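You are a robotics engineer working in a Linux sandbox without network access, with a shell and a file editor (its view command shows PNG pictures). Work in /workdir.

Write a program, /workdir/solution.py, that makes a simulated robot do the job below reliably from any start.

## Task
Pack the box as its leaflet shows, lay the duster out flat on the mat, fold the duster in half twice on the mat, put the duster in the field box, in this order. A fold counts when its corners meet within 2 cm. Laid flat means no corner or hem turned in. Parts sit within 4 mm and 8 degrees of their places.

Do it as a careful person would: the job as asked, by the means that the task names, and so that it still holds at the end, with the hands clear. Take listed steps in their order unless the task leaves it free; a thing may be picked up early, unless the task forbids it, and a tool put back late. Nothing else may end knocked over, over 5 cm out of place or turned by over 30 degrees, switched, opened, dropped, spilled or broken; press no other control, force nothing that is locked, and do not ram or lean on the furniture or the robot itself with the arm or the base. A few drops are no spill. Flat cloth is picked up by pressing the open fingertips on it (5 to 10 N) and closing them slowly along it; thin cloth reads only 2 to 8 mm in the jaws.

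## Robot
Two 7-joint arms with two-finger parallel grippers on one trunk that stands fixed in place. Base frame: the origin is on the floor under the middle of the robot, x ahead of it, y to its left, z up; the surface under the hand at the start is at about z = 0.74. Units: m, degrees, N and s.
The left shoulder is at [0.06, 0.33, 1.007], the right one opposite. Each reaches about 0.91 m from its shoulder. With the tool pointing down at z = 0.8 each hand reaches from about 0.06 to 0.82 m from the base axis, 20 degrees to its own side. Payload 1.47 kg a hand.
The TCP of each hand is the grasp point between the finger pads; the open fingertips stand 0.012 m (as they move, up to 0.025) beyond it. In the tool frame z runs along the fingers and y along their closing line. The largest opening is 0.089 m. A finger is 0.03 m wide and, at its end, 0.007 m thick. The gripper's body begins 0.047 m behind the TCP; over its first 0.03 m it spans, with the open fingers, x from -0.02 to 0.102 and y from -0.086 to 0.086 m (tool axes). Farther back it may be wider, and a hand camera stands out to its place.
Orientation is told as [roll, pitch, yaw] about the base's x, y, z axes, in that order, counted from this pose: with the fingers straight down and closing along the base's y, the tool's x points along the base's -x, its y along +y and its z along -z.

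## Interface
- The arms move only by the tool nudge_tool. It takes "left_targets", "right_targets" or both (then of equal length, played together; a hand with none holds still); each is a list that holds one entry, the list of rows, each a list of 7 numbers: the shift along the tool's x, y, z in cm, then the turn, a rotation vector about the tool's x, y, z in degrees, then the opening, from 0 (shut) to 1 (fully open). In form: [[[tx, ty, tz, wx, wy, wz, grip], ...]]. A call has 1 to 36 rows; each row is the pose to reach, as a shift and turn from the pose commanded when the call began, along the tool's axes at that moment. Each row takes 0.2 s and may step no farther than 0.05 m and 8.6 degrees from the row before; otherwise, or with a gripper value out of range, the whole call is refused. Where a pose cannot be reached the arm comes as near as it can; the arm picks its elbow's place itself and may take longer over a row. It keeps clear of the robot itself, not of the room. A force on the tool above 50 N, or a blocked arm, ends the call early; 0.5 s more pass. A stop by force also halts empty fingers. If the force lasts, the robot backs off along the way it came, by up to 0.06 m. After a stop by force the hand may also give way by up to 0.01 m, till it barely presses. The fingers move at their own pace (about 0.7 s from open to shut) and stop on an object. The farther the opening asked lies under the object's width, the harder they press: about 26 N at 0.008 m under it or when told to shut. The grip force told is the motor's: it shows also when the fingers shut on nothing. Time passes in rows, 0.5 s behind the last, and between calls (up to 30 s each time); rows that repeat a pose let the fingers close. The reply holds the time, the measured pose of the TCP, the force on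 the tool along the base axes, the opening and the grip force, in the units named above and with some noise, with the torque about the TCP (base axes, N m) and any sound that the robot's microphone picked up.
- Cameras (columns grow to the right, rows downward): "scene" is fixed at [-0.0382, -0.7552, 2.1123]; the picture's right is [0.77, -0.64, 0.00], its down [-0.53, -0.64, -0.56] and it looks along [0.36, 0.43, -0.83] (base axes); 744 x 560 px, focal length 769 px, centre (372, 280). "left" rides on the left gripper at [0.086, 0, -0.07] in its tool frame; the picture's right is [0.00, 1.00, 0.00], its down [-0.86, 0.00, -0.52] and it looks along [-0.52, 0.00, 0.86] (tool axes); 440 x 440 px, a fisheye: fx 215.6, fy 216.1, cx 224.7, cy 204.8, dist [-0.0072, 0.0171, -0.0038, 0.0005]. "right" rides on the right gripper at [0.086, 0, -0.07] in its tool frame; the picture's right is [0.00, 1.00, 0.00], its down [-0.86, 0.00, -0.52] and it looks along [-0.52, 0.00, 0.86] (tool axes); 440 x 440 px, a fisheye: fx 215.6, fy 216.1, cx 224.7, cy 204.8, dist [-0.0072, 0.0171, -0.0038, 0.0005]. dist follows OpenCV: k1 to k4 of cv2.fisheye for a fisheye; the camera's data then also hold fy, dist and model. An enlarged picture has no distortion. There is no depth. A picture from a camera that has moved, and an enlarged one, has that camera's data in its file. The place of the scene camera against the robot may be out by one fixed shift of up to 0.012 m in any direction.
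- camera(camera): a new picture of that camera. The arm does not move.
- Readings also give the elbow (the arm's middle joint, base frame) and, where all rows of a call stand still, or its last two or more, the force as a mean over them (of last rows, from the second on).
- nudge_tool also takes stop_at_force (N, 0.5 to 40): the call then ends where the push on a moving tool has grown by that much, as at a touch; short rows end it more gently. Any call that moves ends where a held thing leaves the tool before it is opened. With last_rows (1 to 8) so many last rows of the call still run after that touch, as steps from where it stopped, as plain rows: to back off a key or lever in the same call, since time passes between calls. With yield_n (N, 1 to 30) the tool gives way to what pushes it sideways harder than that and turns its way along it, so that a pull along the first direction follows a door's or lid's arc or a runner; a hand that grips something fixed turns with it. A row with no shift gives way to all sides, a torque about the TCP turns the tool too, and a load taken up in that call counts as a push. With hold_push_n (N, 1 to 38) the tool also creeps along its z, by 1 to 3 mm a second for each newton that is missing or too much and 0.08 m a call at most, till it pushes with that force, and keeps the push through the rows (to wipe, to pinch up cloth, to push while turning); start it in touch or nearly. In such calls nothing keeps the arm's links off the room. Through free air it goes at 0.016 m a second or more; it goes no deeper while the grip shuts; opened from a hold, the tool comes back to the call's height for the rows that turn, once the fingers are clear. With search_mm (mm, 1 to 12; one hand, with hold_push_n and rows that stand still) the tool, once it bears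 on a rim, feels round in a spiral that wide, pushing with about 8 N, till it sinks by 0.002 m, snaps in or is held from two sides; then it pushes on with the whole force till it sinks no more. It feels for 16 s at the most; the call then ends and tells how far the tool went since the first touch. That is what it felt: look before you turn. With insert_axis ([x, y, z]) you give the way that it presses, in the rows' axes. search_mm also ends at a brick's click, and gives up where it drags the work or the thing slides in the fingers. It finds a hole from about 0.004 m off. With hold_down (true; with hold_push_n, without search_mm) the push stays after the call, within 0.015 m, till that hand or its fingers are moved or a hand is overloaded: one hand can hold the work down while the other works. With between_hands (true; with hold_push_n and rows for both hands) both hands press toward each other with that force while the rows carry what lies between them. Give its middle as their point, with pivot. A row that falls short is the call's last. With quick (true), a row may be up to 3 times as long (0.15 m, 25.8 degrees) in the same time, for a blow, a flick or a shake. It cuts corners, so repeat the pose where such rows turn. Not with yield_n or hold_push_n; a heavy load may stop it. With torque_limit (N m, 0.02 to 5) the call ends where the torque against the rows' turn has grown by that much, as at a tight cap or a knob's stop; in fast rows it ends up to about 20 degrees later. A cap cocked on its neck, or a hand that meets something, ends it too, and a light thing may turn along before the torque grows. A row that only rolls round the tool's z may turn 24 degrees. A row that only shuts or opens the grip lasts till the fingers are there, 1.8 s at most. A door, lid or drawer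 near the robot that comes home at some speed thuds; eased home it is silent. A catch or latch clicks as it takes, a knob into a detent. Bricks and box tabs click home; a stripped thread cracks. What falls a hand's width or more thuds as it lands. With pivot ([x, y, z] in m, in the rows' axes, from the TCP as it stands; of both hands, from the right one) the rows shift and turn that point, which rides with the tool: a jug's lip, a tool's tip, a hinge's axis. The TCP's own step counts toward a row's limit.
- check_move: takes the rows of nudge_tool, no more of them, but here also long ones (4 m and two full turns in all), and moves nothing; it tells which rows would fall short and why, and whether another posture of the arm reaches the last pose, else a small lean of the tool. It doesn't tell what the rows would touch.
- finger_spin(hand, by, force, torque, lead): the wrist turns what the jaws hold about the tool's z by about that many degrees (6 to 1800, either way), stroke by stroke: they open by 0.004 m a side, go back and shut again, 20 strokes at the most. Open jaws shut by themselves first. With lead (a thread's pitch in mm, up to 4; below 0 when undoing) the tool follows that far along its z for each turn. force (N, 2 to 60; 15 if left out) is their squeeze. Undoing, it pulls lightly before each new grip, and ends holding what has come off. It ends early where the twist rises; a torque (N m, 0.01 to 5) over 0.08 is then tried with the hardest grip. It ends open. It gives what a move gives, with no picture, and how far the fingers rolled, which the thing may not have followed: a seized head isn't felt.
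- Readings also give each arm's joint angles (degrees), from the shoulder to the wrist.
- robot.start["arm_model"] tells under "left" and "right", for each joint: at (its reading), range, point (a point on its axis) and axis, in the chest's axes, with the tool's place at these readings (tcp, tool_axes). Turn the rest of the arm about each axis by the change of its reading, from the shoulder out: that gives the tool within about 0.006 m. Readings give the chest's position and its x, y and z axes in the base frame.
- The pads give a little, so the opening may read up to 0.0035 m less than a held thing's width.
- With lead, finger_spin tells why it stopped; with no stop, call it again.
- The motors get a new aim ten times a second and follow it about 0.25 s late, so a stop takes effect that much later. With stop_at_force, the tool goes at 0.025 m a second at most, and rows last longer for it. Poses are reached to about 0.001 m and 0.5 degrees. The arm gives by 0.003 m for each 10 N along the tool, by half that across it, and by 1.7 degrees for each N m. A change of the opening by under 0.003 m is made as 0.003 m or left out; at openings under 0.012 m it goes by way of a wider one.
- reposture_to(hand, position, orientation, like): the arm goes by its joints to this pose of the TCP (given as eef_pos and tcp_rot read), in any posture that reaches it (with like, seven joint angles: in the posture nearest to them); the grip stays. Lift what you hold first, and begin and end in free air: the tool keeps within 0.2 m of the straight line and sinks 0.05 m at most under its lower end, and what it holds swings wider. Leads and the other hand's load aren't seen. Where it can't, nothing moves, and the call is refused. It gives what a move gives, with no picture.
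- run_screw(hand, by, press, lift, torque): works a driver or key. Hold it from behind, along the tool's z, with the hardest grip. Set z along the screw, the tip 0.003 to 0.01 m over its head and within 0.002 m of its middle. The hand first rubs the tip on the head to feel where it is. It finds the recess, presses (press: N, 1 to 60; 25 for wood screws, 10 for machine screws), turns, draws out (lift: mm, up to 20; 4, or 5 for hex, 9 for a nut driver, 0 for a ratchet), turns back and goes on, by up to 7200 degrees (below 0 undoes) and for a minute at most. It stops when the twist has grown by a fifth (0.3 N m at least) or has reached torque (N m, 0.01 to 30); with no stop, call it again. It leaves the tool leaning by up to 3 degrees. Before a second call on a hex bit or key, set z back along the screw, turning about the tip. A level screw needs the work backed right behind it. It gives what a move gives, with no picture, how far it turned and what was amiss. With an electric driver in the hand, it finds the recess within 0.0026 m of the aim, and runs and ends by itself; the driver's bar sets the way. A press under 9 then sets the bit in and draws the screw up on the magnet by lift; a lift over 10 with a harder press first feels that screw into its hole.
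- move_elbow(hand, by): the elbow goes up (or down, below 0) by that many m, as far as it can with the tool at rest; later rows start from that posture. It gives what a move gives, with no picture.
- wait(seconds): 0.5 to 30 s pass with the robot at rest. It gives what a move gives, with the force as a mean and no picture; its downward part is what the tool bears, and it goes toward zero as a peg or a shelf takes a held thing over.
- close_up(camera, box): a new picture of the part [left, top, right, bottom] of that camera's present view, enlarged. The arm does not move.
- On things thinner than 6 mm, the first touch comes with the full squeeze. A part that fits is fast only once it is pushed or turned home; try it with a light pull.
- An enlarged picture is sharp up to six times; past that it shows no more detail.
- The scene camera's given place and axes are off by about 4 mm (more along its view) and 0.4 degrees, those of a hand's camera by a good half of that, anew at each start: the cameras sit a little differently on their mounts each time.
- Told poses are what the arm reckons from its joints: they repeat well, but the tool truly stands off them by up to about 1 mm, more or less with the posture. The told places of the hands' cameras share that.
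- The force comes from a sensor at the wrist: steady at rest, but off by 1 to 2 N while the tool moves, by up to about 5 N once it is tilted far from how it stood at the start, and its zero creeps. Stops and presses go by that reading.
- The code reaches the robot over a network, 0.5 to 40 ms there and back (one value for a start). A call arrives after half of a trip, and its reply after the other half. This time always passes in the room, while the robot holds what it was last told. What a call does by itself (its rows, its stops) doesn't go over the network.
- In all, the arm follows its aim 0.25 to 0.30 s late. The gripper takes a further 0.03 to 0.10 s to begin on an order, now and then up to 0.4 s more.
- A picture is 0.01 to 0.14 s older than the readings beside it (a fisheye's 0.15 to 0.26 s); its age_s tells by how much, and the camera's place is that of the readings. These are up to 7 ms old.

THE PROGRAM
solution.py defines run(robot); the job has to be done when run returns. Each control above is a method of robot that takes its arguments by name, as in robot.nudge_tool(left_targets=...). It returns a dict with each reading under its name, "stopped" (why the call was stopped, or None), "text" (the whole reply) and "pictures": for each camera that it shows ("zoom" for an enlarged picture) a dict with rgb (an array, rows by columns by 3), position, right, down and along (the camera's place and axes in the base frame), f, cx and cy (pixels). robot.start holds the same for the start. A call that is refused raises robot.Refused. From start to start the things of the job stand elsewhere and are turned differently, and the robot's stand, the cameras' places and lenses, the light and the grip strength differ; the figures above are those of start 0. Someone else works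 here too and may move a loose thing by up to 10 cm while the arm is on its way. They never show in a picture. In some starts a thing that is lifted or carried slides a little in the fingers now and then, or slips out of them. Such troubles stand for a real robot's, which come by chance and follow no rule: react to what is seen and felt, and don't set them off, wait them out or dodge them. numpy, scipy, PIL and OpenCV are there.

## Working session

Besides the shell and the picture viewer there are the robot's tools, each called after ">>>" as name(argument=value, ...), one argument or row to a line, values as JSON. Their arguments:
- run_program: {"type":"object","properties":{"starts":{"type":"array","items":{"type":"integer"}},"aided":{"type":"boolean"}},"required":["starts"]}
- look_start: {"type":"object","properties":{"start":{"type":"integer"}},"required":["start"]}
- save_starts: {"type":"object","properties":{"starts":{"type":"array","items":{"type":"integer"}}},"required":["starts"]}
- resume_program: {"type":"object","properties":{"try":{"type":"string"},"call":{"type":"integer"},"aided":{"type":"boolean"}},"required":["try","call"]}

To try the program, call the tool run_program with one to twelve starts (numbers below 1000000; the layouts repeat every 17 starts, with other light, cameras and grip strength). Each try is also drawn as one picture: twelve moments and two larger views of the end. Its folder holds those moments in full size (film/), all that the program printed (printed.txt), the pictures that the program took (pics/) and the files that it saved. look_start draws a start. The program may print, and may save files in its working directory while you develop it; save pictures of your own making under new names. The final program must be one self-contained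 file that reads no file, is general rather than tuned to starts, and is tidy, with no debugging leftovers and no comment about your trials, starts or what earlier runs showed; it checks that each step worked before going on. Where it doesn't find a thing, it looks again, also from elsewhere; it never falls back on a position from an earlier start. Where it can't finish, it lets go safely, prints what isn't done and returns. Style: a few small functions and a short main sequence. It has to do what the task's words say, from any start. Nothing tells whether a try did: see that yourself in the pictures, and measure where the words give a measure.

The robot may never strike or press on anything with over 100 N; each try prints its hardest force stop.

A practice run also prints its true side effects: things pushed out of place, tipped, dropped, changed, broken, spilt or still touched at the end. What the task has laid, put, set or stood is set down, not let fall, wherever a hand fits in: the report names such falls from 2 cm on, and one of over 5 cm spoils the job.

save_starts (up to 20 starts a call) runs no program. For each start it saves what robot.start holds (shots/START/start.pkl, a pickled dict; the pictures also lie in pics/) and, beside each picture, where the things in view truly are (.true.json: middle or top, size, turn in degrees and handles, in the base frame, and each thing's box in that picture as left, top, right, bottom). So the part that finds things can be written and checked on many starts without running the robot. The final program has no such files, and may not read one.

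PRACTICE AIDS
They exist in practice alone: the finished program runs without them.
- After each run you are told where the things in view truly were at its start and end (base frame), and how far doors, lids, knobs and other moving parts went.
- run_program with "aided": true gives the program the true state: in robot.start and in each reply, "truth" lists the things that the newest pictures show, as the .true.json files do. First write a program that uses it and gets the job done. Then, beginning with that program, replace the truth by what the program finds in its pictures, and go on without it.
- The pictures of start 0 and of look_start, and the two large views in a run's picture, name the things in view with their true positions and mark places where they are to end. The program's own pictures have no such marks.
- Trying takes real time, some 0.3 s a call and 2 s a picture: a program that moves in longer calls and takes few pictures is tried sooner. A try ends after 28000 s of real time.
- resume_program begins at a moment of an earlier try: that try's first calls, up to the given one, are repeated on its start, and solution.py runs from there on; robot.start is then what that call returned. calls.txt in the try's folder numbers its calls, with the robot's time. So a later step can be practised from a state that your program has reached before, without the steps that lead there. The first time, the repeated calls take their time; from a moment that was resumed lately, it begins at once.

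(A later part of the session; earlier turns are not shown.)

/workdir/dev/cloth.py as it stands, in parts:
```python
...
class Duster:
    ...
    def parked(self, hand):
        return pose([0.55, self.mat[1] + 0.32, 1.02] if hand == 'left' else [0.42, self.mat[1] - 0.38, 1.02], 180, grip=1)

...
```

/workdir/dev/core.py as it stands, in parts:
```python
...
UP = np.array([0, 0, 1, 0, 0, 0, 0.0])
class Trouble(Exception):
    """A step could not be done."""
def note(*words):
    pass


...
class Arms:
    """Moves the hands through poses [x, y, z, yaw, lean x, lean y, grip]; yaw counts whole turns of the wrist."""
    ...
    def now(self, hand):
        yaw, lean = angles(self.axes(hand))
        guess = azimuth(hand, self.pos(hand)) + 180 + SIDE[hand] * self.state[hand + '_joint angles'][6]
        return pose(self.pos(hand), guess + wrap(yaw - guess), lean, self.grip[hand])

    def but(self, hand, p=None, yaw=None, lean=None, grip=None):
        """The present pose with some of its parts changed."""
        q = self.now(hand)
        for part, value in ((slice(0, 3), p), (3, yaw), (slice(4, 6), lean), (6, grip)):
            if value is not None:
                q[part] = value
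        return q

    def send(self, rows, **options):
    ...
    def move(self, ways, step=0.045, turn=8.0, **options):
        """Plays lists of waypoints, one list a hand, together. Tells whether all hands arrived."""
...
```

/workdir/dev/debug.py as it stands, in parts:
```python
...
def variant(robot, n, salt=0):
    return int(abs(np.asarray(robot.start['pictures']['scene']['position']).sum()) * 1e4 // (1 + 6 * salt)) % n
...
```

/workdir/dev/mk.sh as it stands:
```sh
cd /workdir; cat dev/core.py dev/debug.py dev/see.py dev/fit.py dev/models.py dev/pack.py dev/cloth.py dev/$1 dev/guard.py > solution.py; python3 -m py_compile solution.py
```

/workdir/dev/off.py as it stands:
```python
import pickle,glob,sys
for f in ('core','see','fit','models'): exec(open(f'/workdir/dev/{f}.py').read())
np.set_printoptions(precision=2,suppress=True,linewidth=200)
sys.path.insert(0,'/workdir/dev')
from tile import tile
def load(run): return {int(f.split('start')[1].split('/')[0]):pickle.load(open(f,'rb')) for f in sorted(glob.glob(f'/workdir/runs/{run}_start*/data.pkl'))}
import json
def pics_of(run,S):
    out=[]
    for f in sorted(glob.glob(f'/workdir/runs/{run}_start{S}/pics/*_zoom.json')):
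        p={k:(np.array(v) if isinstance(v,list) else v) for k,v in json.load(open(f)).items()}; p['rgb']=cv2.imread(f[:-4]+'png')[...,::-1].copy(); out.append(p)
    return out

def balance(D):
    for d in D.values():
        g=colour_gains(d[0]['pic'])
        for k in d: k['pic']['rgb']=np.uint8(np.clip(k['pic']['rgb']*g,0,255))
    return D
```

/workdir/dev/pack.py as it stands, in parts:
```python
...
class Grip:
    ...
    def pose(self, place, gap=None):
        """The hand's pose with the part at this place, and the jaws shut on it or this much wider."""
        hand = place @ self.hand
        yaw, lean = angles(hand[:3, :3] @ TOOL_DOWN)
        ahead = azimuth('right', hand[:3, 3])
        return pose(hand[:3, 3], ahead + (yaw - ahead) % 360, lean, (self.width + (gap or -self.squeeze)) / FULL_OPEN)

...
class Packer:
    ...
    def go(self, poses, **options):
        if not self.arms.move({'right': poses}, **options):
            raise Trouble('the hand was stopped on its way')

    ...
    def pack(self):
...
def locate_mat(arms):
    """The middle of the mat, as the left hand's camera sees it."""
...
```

```bash
cd /workdir; cat dev/models.py; cat dev/fit.py
```

```text
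def stand(a, b, low, high, colour, round_=False, x=0.0):
    """A convex solid of one colour, as (corners, colour)."""
    return prism(a, b, low, high, round_) + [x, 0, 0], colour


class Kind:
    """A kind of part, in its own axes: x through its thin side, z up from its foot. Its marks give it away in a picture."""

    def __init__(self, name, size, shoulder, hold, solids, labels=(), body=(), marks=(), round_=False):
        self.name, self.size, self.shoulder, self.hold, self.round = name, np.array(size), shoulder, hold, round_
        self.solids, self.labels, self.body, self.marks = solids, labels, list(body), [solids[0][1], *marks]
        self.corners, self.middle = prism(*size[:2], 0, size[2], round_), np.array([0, 0, size[2] / 2])
        self.skin = np.vstack([beads(ring(*size[:2], z, round_)) for z in np.linspace(0, shoulder, 12)] + [corners for corners, _ in solids])

    def seen(self, pic, place, sunk=0.0):
        """Its solids from back to front, with the labels that face the camera last; without the foot, if that is sunk in foam.
        A body of no clear colour counts only where the part has fallen over."""
        eye = (pic['position'] - place[:3, 3]) @ place[:3, :3]
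        labels = [s for s in self.labels if (eye[0] - s[0][0, 0]) * np.sign(s[0][0, 0]) > 0.15 * np.linalg.norm(eye)]
        solids = sorted(self.solids + self.body * (not upright(place)), key=lambda s: -abs((s[0][0, 2] + s[0][-1, 2]) / 2 - eye[2])) + labels
        return [(np.maximum(corners, [-1, -1, sunk]), colour) for corners, colour in solids if corners[-1, 2] > sunk]

    def rests(self, tilt=0, level=0.0, roll=0):
        """The places in which it has this tilt and roll, and its lowest corner on a level over the table."""
        rest = moved(moved(np.eye(4), [0, 0, 0], [0, tilt, 0]), [0, 0, 0], [0, 0, roll])
        z = TABLE + level - put(rest, self.corners)[:, 2].min()
        return [frame(0, 0, yaw, z) @ rest for yaw in range(0, 360, 5 if tilt else 360 if self.round else 10)]

    def clearance(self, place, points):
        """The least gap between the part at this place and these points."""
        return (abs(put(np.linalg.inv(place), points) - self.middle) - self.size / 2).max(1).min()

    def twins(self, place):
        """The places in which it differs from this one by its label alone."""
        ends = [place, moved(place, 2 * self.middle, [180, 0, 0])]
        return ends + [moved(end, [0, 0, 0], [0, 0, 180]) for end in ends] if len(self.labels) == 1 else [place]


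PACK = Kind('flight pack', (0.024, 0.034, 0.111), 0.104, 0.078, [
    stand(0.0085, 0.016, 0.103, 0.1105, 'amber'), stand(0.0222, 0.0322, 0.098, 0.1025, 'black')],
    [stand(0, 0.026, 0.008, 0.089, 'blue', x=x) for x in (-0.012, 0.012)], [stand(0.0232, 0.0332, 0, 0.1, 'grey')], ['blue'])
GLUE = Kind('glue bottle', (0.03, 0.03, 0.102), 0.065, 0.044, [
    stand(0.0175, 0.0175, 0.071, 0.08, 'red', True), stand(0.004, 0.004, 0.08, 0.102, 'red', True), stand(0.03, 0.03, 0.053, 0.061, 'pale', True),
    stand(0.03, 0.03, 0.0175, 0.053, 'yellow', True), stand(0.03, 0.03, 0, 0.0175, 'pale', True)], round_=True)
TUBE = Kind('propeller tube', (0.036, 0.036, 0.135), 0.135, 0.105, [
    stand(0.036, 0.036, 0.119, 0.135, 'green', True), stand(0.036, 0.036, 0.103, 0.119, 'brown', True),
    stand(0.036, 0.036, 0.054, 0.103, 'pale', True), stand(0.036, 0.036, 0, 0.054, 'brown', True)], round_=True)
CHECKER = Kind('cell checker', (0.016, 0.048, 0.076), 0.076, 0.05, [stand(0.0152, 0.0472, 0, 0.0756, 'orange')], [stand(0, 0.036, 0.042, 0.067, 'dull', x=-0.008)])

MAT, BAY = np.array([0.53, 0.6]), np.array([0.212, 0.256])

# How a fallen part may rest, as (tilt, level over the table).
RESTS = [(0, 0), (0, 0.04), (25, 0), (60, 0), (90, 0), (90, 0.04), (120, 0)]

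# The field box as its leaflet shows it: the slots in the foam, in their order, as (part, place across the box).
SLOTS = [(PACK, 0.0982), (PACK, 0.0541), (GLUE, 0.005), (TUBE, -0.0492), (CHECKER, -0.0993)]
BOX, FOAM_X, FOAM_TOP, BOX_FLOOR, BAY_X = np.array([0.272, 0.256, 0.046]), 0.1016, 0.04, 0.006, -0.0315
RIM = [(ring(*BOX), 'wood')]
FOAM = [(ring(0.0572, 0.244, BOX[2], centre=(FOAM_X, 0)), 'dark')]
HOLES = [(ring(kind.size[1] + 0.002, kind.size[0] + 0.002, FOAM_TOP, centre=(FOAM_X, y)), None) for kind, y in SLOTS]


def resemblance(pic, kind, place, sunk=0.0):
    """How well the picture shows the part's colours at this place, and how well its outlines, both from 0 to 1."""
    solids = kind.seen(pic, place, sunk)
    outlines = [cv2.convexHull(np.float32(project(pic, put(place, corners)) - 0.5))[:, 0] for corners, _ in solids]
    lo, hi = (np.clip(v, 0, pic['rgb'].shape[1::-1]).astype(int) for v in (np.vstack(outlines).min(0), np.vstack(outlines).max(0) + 2))
    if (hi - lo < 4).any():
        return 0, 0
    window, canvas = np.s_[lo[1]:hi[1], lo[0]:hi[0]], np.zeros((hi - lo)[::-1], np.uint8)
    colours = list(dict.fromkeys(colour for _, colour in kind.solids + solids))
    for outline, (_, colour) in zip(outlines, solids):
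        cv2.fillConvexPoly(canvas, np.int32(16 * (outline - lo)), 1 + colours.index(colour), shift=4)
    areas = np.array([np.count_nonzero(canvas == i) for i in range(1, len(colours) + 1)]) + 1e-6
    shares = np.array([likeness(pic, colour)[window][canvas == i].sum() for i, colour in enumerate(colours, 1)]) / areas
    faint = np.isin(colours, ('blue', 'grey'))
    weights = np.sqrt(areas) * np.where(faint, 0.3, 1)
    weights[0] = max(weights[0], weights[1:].sum() / 2 * (areas[0] > 20))
    return float(np.exp(np.log(np.maximum(shares, np.where(faint, 0.3, 0.03))) @ weights / weights.sum())), support(pic, outlines)


def evidence(pics, kind, place):
    """How sure these pictures make it that the part is at this place, from 0 to 1."""
    below = max(0, TABLE - 0.003 - put(place, kind.corners)[:, 2].min())
    return float(np.prod([resemblance(pic, kind, place) for pic in pics]) ** (0.5 / len(pics))) - 20 * below


def on_level(pic, pixel, z):
    """Where the ray through a pixel of an enlarged picture meets a level."""
    ray = pic['along'] + (pixel[0] - pic['cx']) / pic['f'] * pic['right'] + (pixel[1] - pic['cy']) / pic['f'] * pic['down']
    return pic['position'] + ray * (z - pic['position'][2]) / ray[2]


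def refine(pic, kind, place):
    """Slides and turns a standing part till its outline lies on the picture's edges."""
    def arrange(numbers, pic):
        return pic, moved(place, [*numbers[:2], 0], [0, 0, numbers[2]])
    numbers, _ = fit_edges([pic], [(reach, kind.seen(pic, place)) for reach in (0.004, 0.002, 0.001)], arrange, (0.01, 0.01, 15), 0.002)
    return arrange(numbers, pic)[1]


def upright(place):
    return place[2, 2] > 0.7


def turned_about(place, point, turn):
    """A place after a turn (a rotation vector in degrees, base axes) about one of its points."""
    return moved(moved(moved(place, point), [0, 0, 0], turn @ place[:3, :3]), -np.asarray(point))


def levelled(kind, place):
    """The nearest place in which the part rests flat on the table."""
    axis = place[:3, np.argmax(abs(place[2, :3]))]
    place = turned_about(place, kind.middle, Rot.align_vectors([[0, 0, axis[2]]], [axis])[0].as_rotvec(degrees=True))
    return frame(0, 0, 0, TABLE - put(place, kind.corners)[:, 2].min()) @ place


def guesses(pic, kind, rests, mark, hidden=()):
    """For each blob of a mark's colour, outside these outlines, the resting places that would show the mark there."""
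    mask = np.uint8(likeness(pic, mark) > 0.5)
    for outline in hidden:
        cv2.fillConvexPoly(mask, cv2.convexHull(np.int32(project(pic, outline))), 0)
    labels, _ = ndimage.label(ndimage.binary_opening(mask))
    solids = [corners for corners, colour in kind.solids[:1] + list(kind.labels) if colour == mark]
    for label in 1 + np.flatnonzero(np.bincount(labels.ravel())[1:] > 20):
        shape = cv2.moments(cv2.convexHull(cv2.findNonZero(np.uint8(labels == label))))
        pixel, places = np.array([shape['m10'], shape['m01']]) / shape['m00'] + 0.5, []
        for rest in rests:
            corners = max((put(rest, corners) for corners in solids), key=lambda c: c[:, 2].sum())
            shift = on_level(pic, pixel, corners[:, 2].mean()) - corners.mean(0)
            size = np.sqrt(cv2.contourArea(cv2.convexHull(np.float32(project(pic, corners + shift)))))
            if 0.6 * size < np.sqrt(shape['m00']) < 1.1 * size + 6:
                places.append(rest + np.outer([*shift, 0], [0, 0, 0, 1]))
        yield places


def best_twin(pics, kind, place):
    return max(((evidence(pics, kind, twin), twin) for twin in kind.twins(place)), key=lambda f: f[0] + 0.01 * f[1][2, 2])


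def find_standing(pic, kind, allowed):
    """The places where parts of this kind stand on the table, as (evidence, place), the surest first."""
    blobs = ([place for place in places if allowed(place)] for places in guesses(pic, kind, kind.rests(), kind.marks[0]))
    rough = [max(places, key=lambda place: evidence([pic], kind, place)) for places in blobs if places]
    return sorted((best_twin([pic], kind, refine(pic, kind, place)) for place in rough), key=lambda f: -f[0])


def find_fallen(pic, kind, allowed, hidden):
    """The places, on the table or on the box, where parts of this kind may have come to rest, as (evidence, place), the surest first."""
    ways = [kind.rests(tilt, level, roll) for tilt, level in RESTS for roll in ((0, 90) if tilt and not kind.round else (0,))]
    blobs = ([place for place in places if allowed(place)] for rests in ways for mark in kind.marks for places in guesses(pic, kind, rests, mark, hidden))
    found = [max(((evidence([pic], kind, place), place) for place in places), key=lambda f: f[0]) for places in blobs if places]
    return sorted(found, key=lambda f: -f[0])


def settle(pics, kind, place):
    """Shifts and turns a part in every way till it best suits pictures from different sides; returns (evidence, place)."""
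    def at(numbers):
        return moved(moved(moved(place, kind.middle), numbers[:3] / 1000, numbers[3:]), -kind.middle)
    numbers = np.zeros(6)
    for step in (1, -0.7, 0.4):
        options = {'initial_simplex': numbers + np.vstack([np.zeros(6), step * np.array([4, 4, 4, 8, 8, 10]) * np.eye(6)]), 'maxfev': 100}
        numbers = optimize.minimize(lambda n: -evidence(pics, kind, at(n)), numbers, method='Nelder-Mead', options=options).x
    return best_twin(pics, kind, at(numbers))


def find_in_space(pics, kind, allowed, hidden):
    """The place of a part that rests in any way, from pictures from two sides, as (evidence, place)."""
    starts = []
    for pic in pics:
        for _, place in find_fallen(pic, kind, allowed, hidden)[:10]:
            ray = np.outer([*(put(place, kind.middle) - pic['position']), 0], [0, 0, 0, 1])
            starts.append(max(((evidence(pics, kind, p), p) for p in (place + t * ray for t in np.linspace(-0.1, 0.1, 15))), key=lambda f: f[0]))
    return max((settle(pics, kind, place) for _, place in sorted(starts, key=lambda f: -f[0])[:4]), key=lambda f: f[0], default=(0, None))


def level_view(pic, plan, image):
    """The largest patch of a picture-sized mask on a plan, as its middle, the bearing of one side, and its two side lengths."""
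    patch = largest(ndimage.binary_opening(sample(pic, plan.points, np.float32(image)) > 0.5, iterations=6))
    if not patch.any():
        return plan.origin, 0, np.zeros(2)
    centre, size, angle = cv2.minAreaRect(np.float32(plan.xy(np.argwhere(patch)[:, ::-1])))
    return np.array(centre), angle, np.array(size)


def fit_box(pics, box, stages, calibrate=False):
    """The box's place, the share of its outlines that the pictures show there and, if asked, the error of the camera's mount."""
    def arrange(numbers, pic):
        return remounted(pic, numbers[3:]) if calibrate else pic, moved(box, [*numbers[:2], 0], [0, 0, numbers[2]])
    numbers, share = fit_edges(pics, stages, arrange, [0.02, 0.02, 5] + calibrate * [0.003, 0.003, 0.003, 0.25, 0.25, 0.25], 0.003)
    return arrange(numbers, pics[0])[1], share, numbers[3:]


def find_box(pic, centre):
    """The place of the box, from its wooden bay and the dark foam beside that, or None."""
    middle, angle, size = level_view(pic, Plan(centre, 0.35, TABLE + BOX[2], 0.002), likeness(pic, 'wood'))
    if (abs(np.sort(size) - BAY) > 0.03).any():
        return None
    guesses = [moved(frame(*middle, angle + 90 * (size[0] > size[1]) + turn), [-BAY_X, 0, 0]) for turn in (0, 180)]
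    stages = [(reach, RIM + FOAM) for reach in (0.015, 0.006, 0.003)]
    box, share, _ = max((fit_box([pic], guess, stages) for guess in guesses), key=lambda fit: fit[1])
    return box if share > 0.3 else None


def find_mat(pic, centre):
    """The middle of the mat, which is bluer and darker than the table, or None."""
    r, g, b = cv2.split(cv2.GaussianBlur(np.float32(pic['rgb']), (0, 0), 1.5))
    plan, blueness = Plan(centre, (0.4, 0.5), res=0.002), (b - r) / (r + g + b + 15)
    pale = (r + g + b) > np.percentile(r + g + b, 85)
    middle, angle, size = level_view(pic, plan, (blueness > np.median(blueness[pale]) + 0.025) & (abs(2 * g - r - b) < 0.12 * g) & (g > 0.3 * g[pale].mean()))
    return middle if (abs(np.sort(size) - MAT) < 0.03).all() else None


def fit_held(pic, kind, place):
    """The true place of a part in the jaws, which may have slid and turned, and how well the picture shows it there."""
    slid = (moved(place, [0, 0, -slide]) for slide in np.arange(0, 0.034, 0.002))
    place = max(slid, key=lambda p: resemblance(pic, kind, p)[0])

    def arrange(numbers, pic):
        return pic, moved(moved(moved(place, [0, 0, kind.hold]), numbers[:3], [0, *numbers[3:]]), [0, 0, -kind.hold])
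    stages = [(reach, kind.seen(pic, place)) for reach in (0.004, 0.002, 0.001)]
    numbers, _ = fit_edges([pic], stages, arrange, (0.003, 0.002, 0.003, 2, 1), 0.002)
    place = arrange(numbers, pic)[1]
    return place, resemblance(pic, kind, place)[0]


# ---------------------------------------------------------------- seeing rigid things

EDGE = 0.12
# Colours as (hue, spread of the hue, least saturation).
HUES = {'red': (3, 9, 0.45), 'orange': (17.5, 7, 0.36), 'brown': (31, 8, 0.32), 'wood': (34, 9, 0.33), 'amber': (38, 8, 0.33),
        'yellow': (49, 8, 0.4), 'green': (143, 28, 0.24), 'blue': (216, 18, 0.22)}


def likeness(pic, colour):
    """How much each pixel looks like a colour, from 0 to 1."""
    if colour not in pic:
        hue, saturation, value = cv2.split(cv2.cvtColor(cv2.GaussianBlur(np.float32(pic['rgb']), (0, 0), 0.7), cv2.COLOR_RGB2HSV))
        if colour in HUES:
            middle, spread, least = HUES[colour]
            like = np.exp(-(wrap(hue - middle) / spread) ** 4) * (4 * saturation / least - 3)
        elif colour in ('pale', 'grey', 'dull'):
            like = {'pale': 3.5, 'grey': 4, 'dull': 5}[colour] - 10 * saturation
        else:
            like = {'black': 4.7, 'dark': 5.8}[colour] - 8 * value / np.percentile(value, 90)
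        pic[colour] = np.float32(np.clip(like, 0, 1))
    return pic[colour]


def colour_gains(pic):
    """The factors that take the camera's colour cast out, by the pale table in a picture."""
    least = pic['rgb'].min(2)
    white = np.median(pic['rgb'][(least >= np.percentile(least, 70)) & (least <= np.percentile(least, 95))], 0)
    return np.float32(white.mean() / white)


def support(pic, outlines):
    """How well the picture's edges run along these closed lines of pixels, from 0 to 1."""
    if 'edges' not in pic:
        down, right = np.gradient(cv2.GaussianBlur(np.sqrt(np.float32(pic['rgb'])), (0, 0), 1.2), axis=(0, 1))
        slope = right + 1j * down
        pic['edges'] = np.pad((slope ** 2).sum(2) / ((abs(slope) ** 2).sum(2) + EDGE ** 2), 1)
    loops = [outline @ [1, 1j] for outline in outlines]
    starts, sides = np.concatenate(loops), np.concatenate([np.append(loop[1:], loop[0]) - loop for loop in loops]) + 1e-9
    points = starts[:, None] + sides[:, None] * np.linspace(0.05, 0.95, 10)
    rows, columns = (np.clip(v + 1.5, 0, n - 1).astype(int) for v, n in zip((points.imag, points.real), pic['edges'].shape))
    along = -(pic['edges'][rows, columns] * (np.conj(sides) / sides)[:, None]).real
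    return float(along.clip(0).mean(1) @ abs(sides) / abs(sides).sum())


def frame(x, y, yaw, z=TABLE):
    """The 4 x 4 place of a thing that stands upright."""
    return moved(np.eye(4), [x, y, z], [0, 0, yaw])


def moved(place, shift, turn=(0, 0, 0)):
    """A place after a shift and a turn (a rotation vector in degrees) along its own axes."""
    step = np.eye(4)
    step[:3, :3], step[:3, 3] = Rot.from_rotvec(turn, degrees=True).as_matrix(), shift
    return place @ step


def put(place, points):
    return np.asarray(points) @ place[:3, :3].T + place[:3, 3]


def ring(a, b, z, round_=False, centre=(0, 0)):
    """The corners of a level rectangle or circle, counterclockwise."""
    flat = unit(np.arange(0, 360, 12)).T if round_ else np.array([[1, 1], [-1, 1], [-1, -1], [1, -1]])
    return np.c_[flat * [a / 2, b / 2] + centre, np.full(len(flat), z)]


def prism(a, b, low, high, round_=False):
    return np.vstack([ring(a, b, low, round_), ring(a, b, high, round_)])


def beads(corners, spacing=0.004):
    """Points along a closed line."""
    return np.vstack([np.linspace(a, b, int(dist(a, b) / spacing) + 1, endpoint=False) for a, b in zip(corners, np.roll(corners, -1, 0))])


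def contour(pic, place, corners, spacing):
    """Points along the picture's outline of a convex solid, in its own axes, and the outward directions in the picture."""
    order = cv2.convexHull(np.float32(project(pic, put(place, corners))), returnPoints=False)[:, 0]
    loop = corners[np.r_[order, order[0]]]
    arc = np.r_[0, np.cumsum(np.linalg.norm(np.diff(loop, axis=0), axis=1))]
    at = np.arange(spacing / 2, arc[-1] - 1e-4, spacing)
    points, ahead = (np.stack([np.interp(at + d, arc, loop[:, i]) for i in range(3)], 1) for d in (0, 1e-4))
    along = project(pic, put(place, ahead)) - project(pic, put(place, points))
    return points, along[:, ::-1] * [1, -1] / (np.linalg.norm(along, axis=1, keepdims=True) + 1e-12)


def edges(pic, place, solid, reach, spacing):
    """For points on a solid's outline, where the picture shows an edge of its colour, within this reach."""
    corners, colour = solid
    points, normals = contour(pic, place, corners, spacing)
    pixels = project(pic, put(place, points))
    scale = np.linalg.norm(put(place, points) - pic['position'], axis=1) / pic['f']
    half = int(reach / np.median(scale) * 2) + 8
    offsets = np.arange(-half, half + 1) / 2
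    u, v = np.float32(pixels[:, None] + offsets[:, None] * normals[:, None] - 0.5).transpose(2, 0, 1)
    shade = cv2.remap(cv2.GaussianBlur(np.sqrt(np.float32(pic['rgb'])), (0, 0), 1), u, v, cv2.INTER_LINEAR, borderMode=cv2.BORDER_REPLICATE)
    strength = np.linalg.norm(np.gradient(shade, axis=1), axis=2)
    merit = np.sqrt(strength) * np.exp(-(offsets * scale[:, None] / reach) ** 2 / 2)
    merit *= (strength == ndimage.maximum_filter1d(strength, 5, axis=1)) & (abs(offsets) < offsets[-6])
    if colour:
        like = cv2.remap(likeness(pic, colour), u, v, cv2.INTER_LINEAR)
        merit *= np.roll(like, 5, 1) * (1.2 - np.roll(like, -5, 1))
    best, row = merit.argmax(1).clip(1, 2 * half - 1), np.arange(len(points))
    low, peak, high = (strength[row, best + k] for k in (-1, 0, 1))
    found = pixels + normals * (offsets[best] + (high - low) / (4 * (2 * peak - low - high) + 1e-6))[:, None]
    shown = ((pixels > 4) & (pixels < np.array(pic['rgb'].shape[1::-1]) - 4)).all(1)
    return [column[shown] for column in (points, normals * scale[:, None], found, np.clip(merit.max(1) / 0.3, 0, 1))]


def fit_edges(pics, stages, arrange, sigmas, spacing):
    """The numbers for which the solids' outlines lie on the pictures' edges, and the share of the outlines that then does.

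    arrange(numbers, picture) gives the camera and the place of the solids; sigmas tell how far the numbers may be from zero."""
    numbers, sigmas = np.zeros(len(sigmas)), np.array(sigmas)
    for reach, solids in stages:
        seen = []
        for pic in pics:
            camera, place = arrange(numbers, pic)
            seen.append([np.concatenate(c) for c in zip(*(edges(camera, place, s, reach, spacing) for s in solids))])

        def misses(numbers):
            views = (arrange(numbers, pic) for pic in pics)
            return np.concatenate([((project(camera, put(place, points)) - found) * normals).sum(1)
                                   for (camera, place), (points, normals, found, _) in zip(views, seen)])
        weights = np.concatenate([s[3] for s in seen])

        def costs(numbers):
            miss = misses(numbers) / (reach / 4)
            return np.r_[weights * np.sign(miss) * np.sqrt(np.log1p(miss ** 2)) * reach / 0.004, numbers / sigmas]
        numbers = optimize.least_squares(costs, numbers, x_scale=sigmas, max_nfev=8).x
    return numbers, weights @ (abs(misses(numbers)) < 0.6 * reach) / (len(weights) + 1)


def remounted(pic, error):
    """The picture with its camera shifted and turned along the camera's own axes."""
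    axes = np.column_stack([pic['right'], pic['down'], pic['along']])
    right, down, along = (axes @ Rot.from_rotvec(error[3:], degrees=True).as_matrix()).T
    return {**pic, 'position': pic['position'] + axes @ error[:3], 'right': right, 'down': down, 'along': along}
```

```bash
cd /workdir; cat dev/t_plan2.py; python3 dev/t_plan2.py | cut -c1-200; cat dev/psum.py
```

```text
exec(open('/workdir/dev/off.py').read()); exec(open('/workdir/dev/pack.py').read())
import json,time
K={k.name:k for k in (PACK,GLUE,TUBE,CHECKER)}
for S in [0,1,2,3,4,5,6,7,8,9,10,11,13,14,15,16]:
    T={}
    for f in glob.glob(f'/workdir/shots/{S}/pics/*.true.json'):
        for t in json.load(open(f))['things']:
            if 'centre' in t: T[(t['name'],tuple(np.round(t['centre'][:2],2)))]=t
    box=[frame(*t['centre'][:2],0) for t in T.values() if t['name']=='field box'][0]
    p=Packer(None,np.array([0.482,box[1,3]+0.445])); p.box=box
    p.loose=[(K[t['name']],frame(*t['centre'][:2],t['yaw'])) for t in T.values() if t['name'] in K]
    out=[]; t0=time.time()
    for i,(kind,_) in enumerate(SLOTS):
        k,pl=p.choose()
        m,g=max(p.grips(k,pl),key=lambda o:o[0]); q=g.pose(pl,0.012)
        out.append(f"{'' if k is kind else 'BLOCK'}{'' if g.fits else 'XX'}y{q[3]:.0f} g{1000*clearance(q,p.obstacles(but=pl)):.0f}")
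        p.loose=[(k,x) for k,x in p.loose if x is not pl]; p.packed+=1
    print(S,' | '.join(out),round(time.time()-t0,1))
0 y65 g13 | XXy84 g22 | y34 g8 | y91 g61 | XXy93 g12 0.2
1 y60 g33 | y35 g14 | y22 g9 | y91 g38 | y300 g37 0.2
2 y111 g22 | y149 g14 | y96 g20 | y52 g83 | XXy124 g11 0.2
3 y61 g33 | y155 g6 | y91 g68 | y86 g44 | y108 g41 0.2
4 XXy180 g14 | y104 g26 | y120 g16 | y89 g74 | XXy131 g23 0.2
5 y93 g12 | y47 g14 | y66 g13 | y93 g67 | XXy133 g18 0.2
6 y65 g14 | y49 g29 | y90 g19 | y87 g71 | y52 g77 0.2
7 y163 g41 | y270 g33 | y54 g16 | y87 g41 | y261 g69 0.2
8 y49 g31 | y188 g11 | y73 g13 | y88 g66 | y267 g79 0.2
9 y239 g29 | XXy264 g33 | y85 g20 | y88 g25 | y270 g19 0.2
10 y36 g21 | y150 g44 | y92 g14 | y86 g49 | y181 g139 0.2
11 y65 g14 | y140 g14 | y87 g15 | y92 g66 | XXy138 g11 0.3
13 y58 g33 | y135 g22 | y241 g12 | y94 g60 | y135 g58 0.2
14 y98 g18 | y189 g8 | y263 g14 | y86 g38 | y82 g30 0.3
15 y163 g14 | y182 g14 | y218 g14 | y88 g66 | XXy288 g13 0.2
16 y103 g22 | y43 g10 | y87 g33 | y94 g48 | XXy186 g24 0.2
import sys,glob,re
for f in sorted(glob.glob(f'/workdir/runs/{sys.argv[1]}_start*/log.txt')):
    out=[]
    for l in open(f):
        if l.startswith('HELD'):
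            v=[float(x) for x in re.findall(r'-?\d+\.\d*',l)[:7]]; out.append(f'\n   held {v[0]:.2f} u{v[1]:+.1f} z{v[3]:+.0f} t{v[5]:+.1f}')
        elif l.startswith('SLOT'): slot=l.split()[-1]
        elif l.startswith('DOWN'): out.append('down '+l.split()[1])
        elif l.startswith('SEARCH'): out.append('SEARCH '+l.split(']')[0][7:]+']')
        elif l.startswith('SEATED'): out.append(l.strip()[7:].replace("'true-est', ",'').replace("'",'')+' slot '+slot)
        elif l.startswith('TROUBLE'): out.append('\n   '+l.strip().replace("'",'')[:420])
        elif 'left the tool' in l: out.append('\n   LEFT-TOOL')
        elif 'NOTE' in l and 'as much as was asked' not in l and 'first touch' not in l: out.append('\n   '+l.strip()[:150])
        elif 'Error' in l or 'Trouble:' in l: out.append('\n   '+l.strip())
    print(f.split('/')[-2],' '.join(out))
```

```bash
cd /workdir; cat > dev/main_rec.py <<'EOF'


CAP = 420
def run(robot):
    arms = Arms(robot)
    mat = locate_mat(arms)
    arms.move({'left': [Duster(arms, mat).parked('left')]}, quick=True)
    p = Packer(arms, mat)
    rng = np.random.default_rng(variant(robot, 1000))
    drops = set(rng.choice(6, 2, replace=False).tolist()); count = [0]
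    carry = p.carry
    def faulty(goal):
        count[0] += 1
        if count[0] - 1 in drops:
            q = arms.now('right')
            t = rng.choice([0.2, 0.5, 0.8, 1.0])
            xy = q[:2] + t * (goal[:2] - q[:2]) + rng.normal(0, 0.005, 2)
            up = q + 0.145 * UP
            end = pose([*xy, q[2] + (0.08 if t > 0.9 else rng.uniform(0.08, 0.145))], q[3] + (goal[3] - q[3]) * t, rng.normal(0, 7, 2), q[6])
            p.go([up, np.r_[xy, up[2], end[3:]], end])
            arms.send({'right': [arms.but('right', grip=q[6] + 0.35)] * 3})
            note('DROP', p.grip.kind.name, t)
            raise Trouble('dropped on purpose')
        carry(goal)
    p.carry = faulty
    p.pack()
    print('packed', p.packed)
EOF
sh dev/mk.sh main_rec.py
```

```text
(no output)
```

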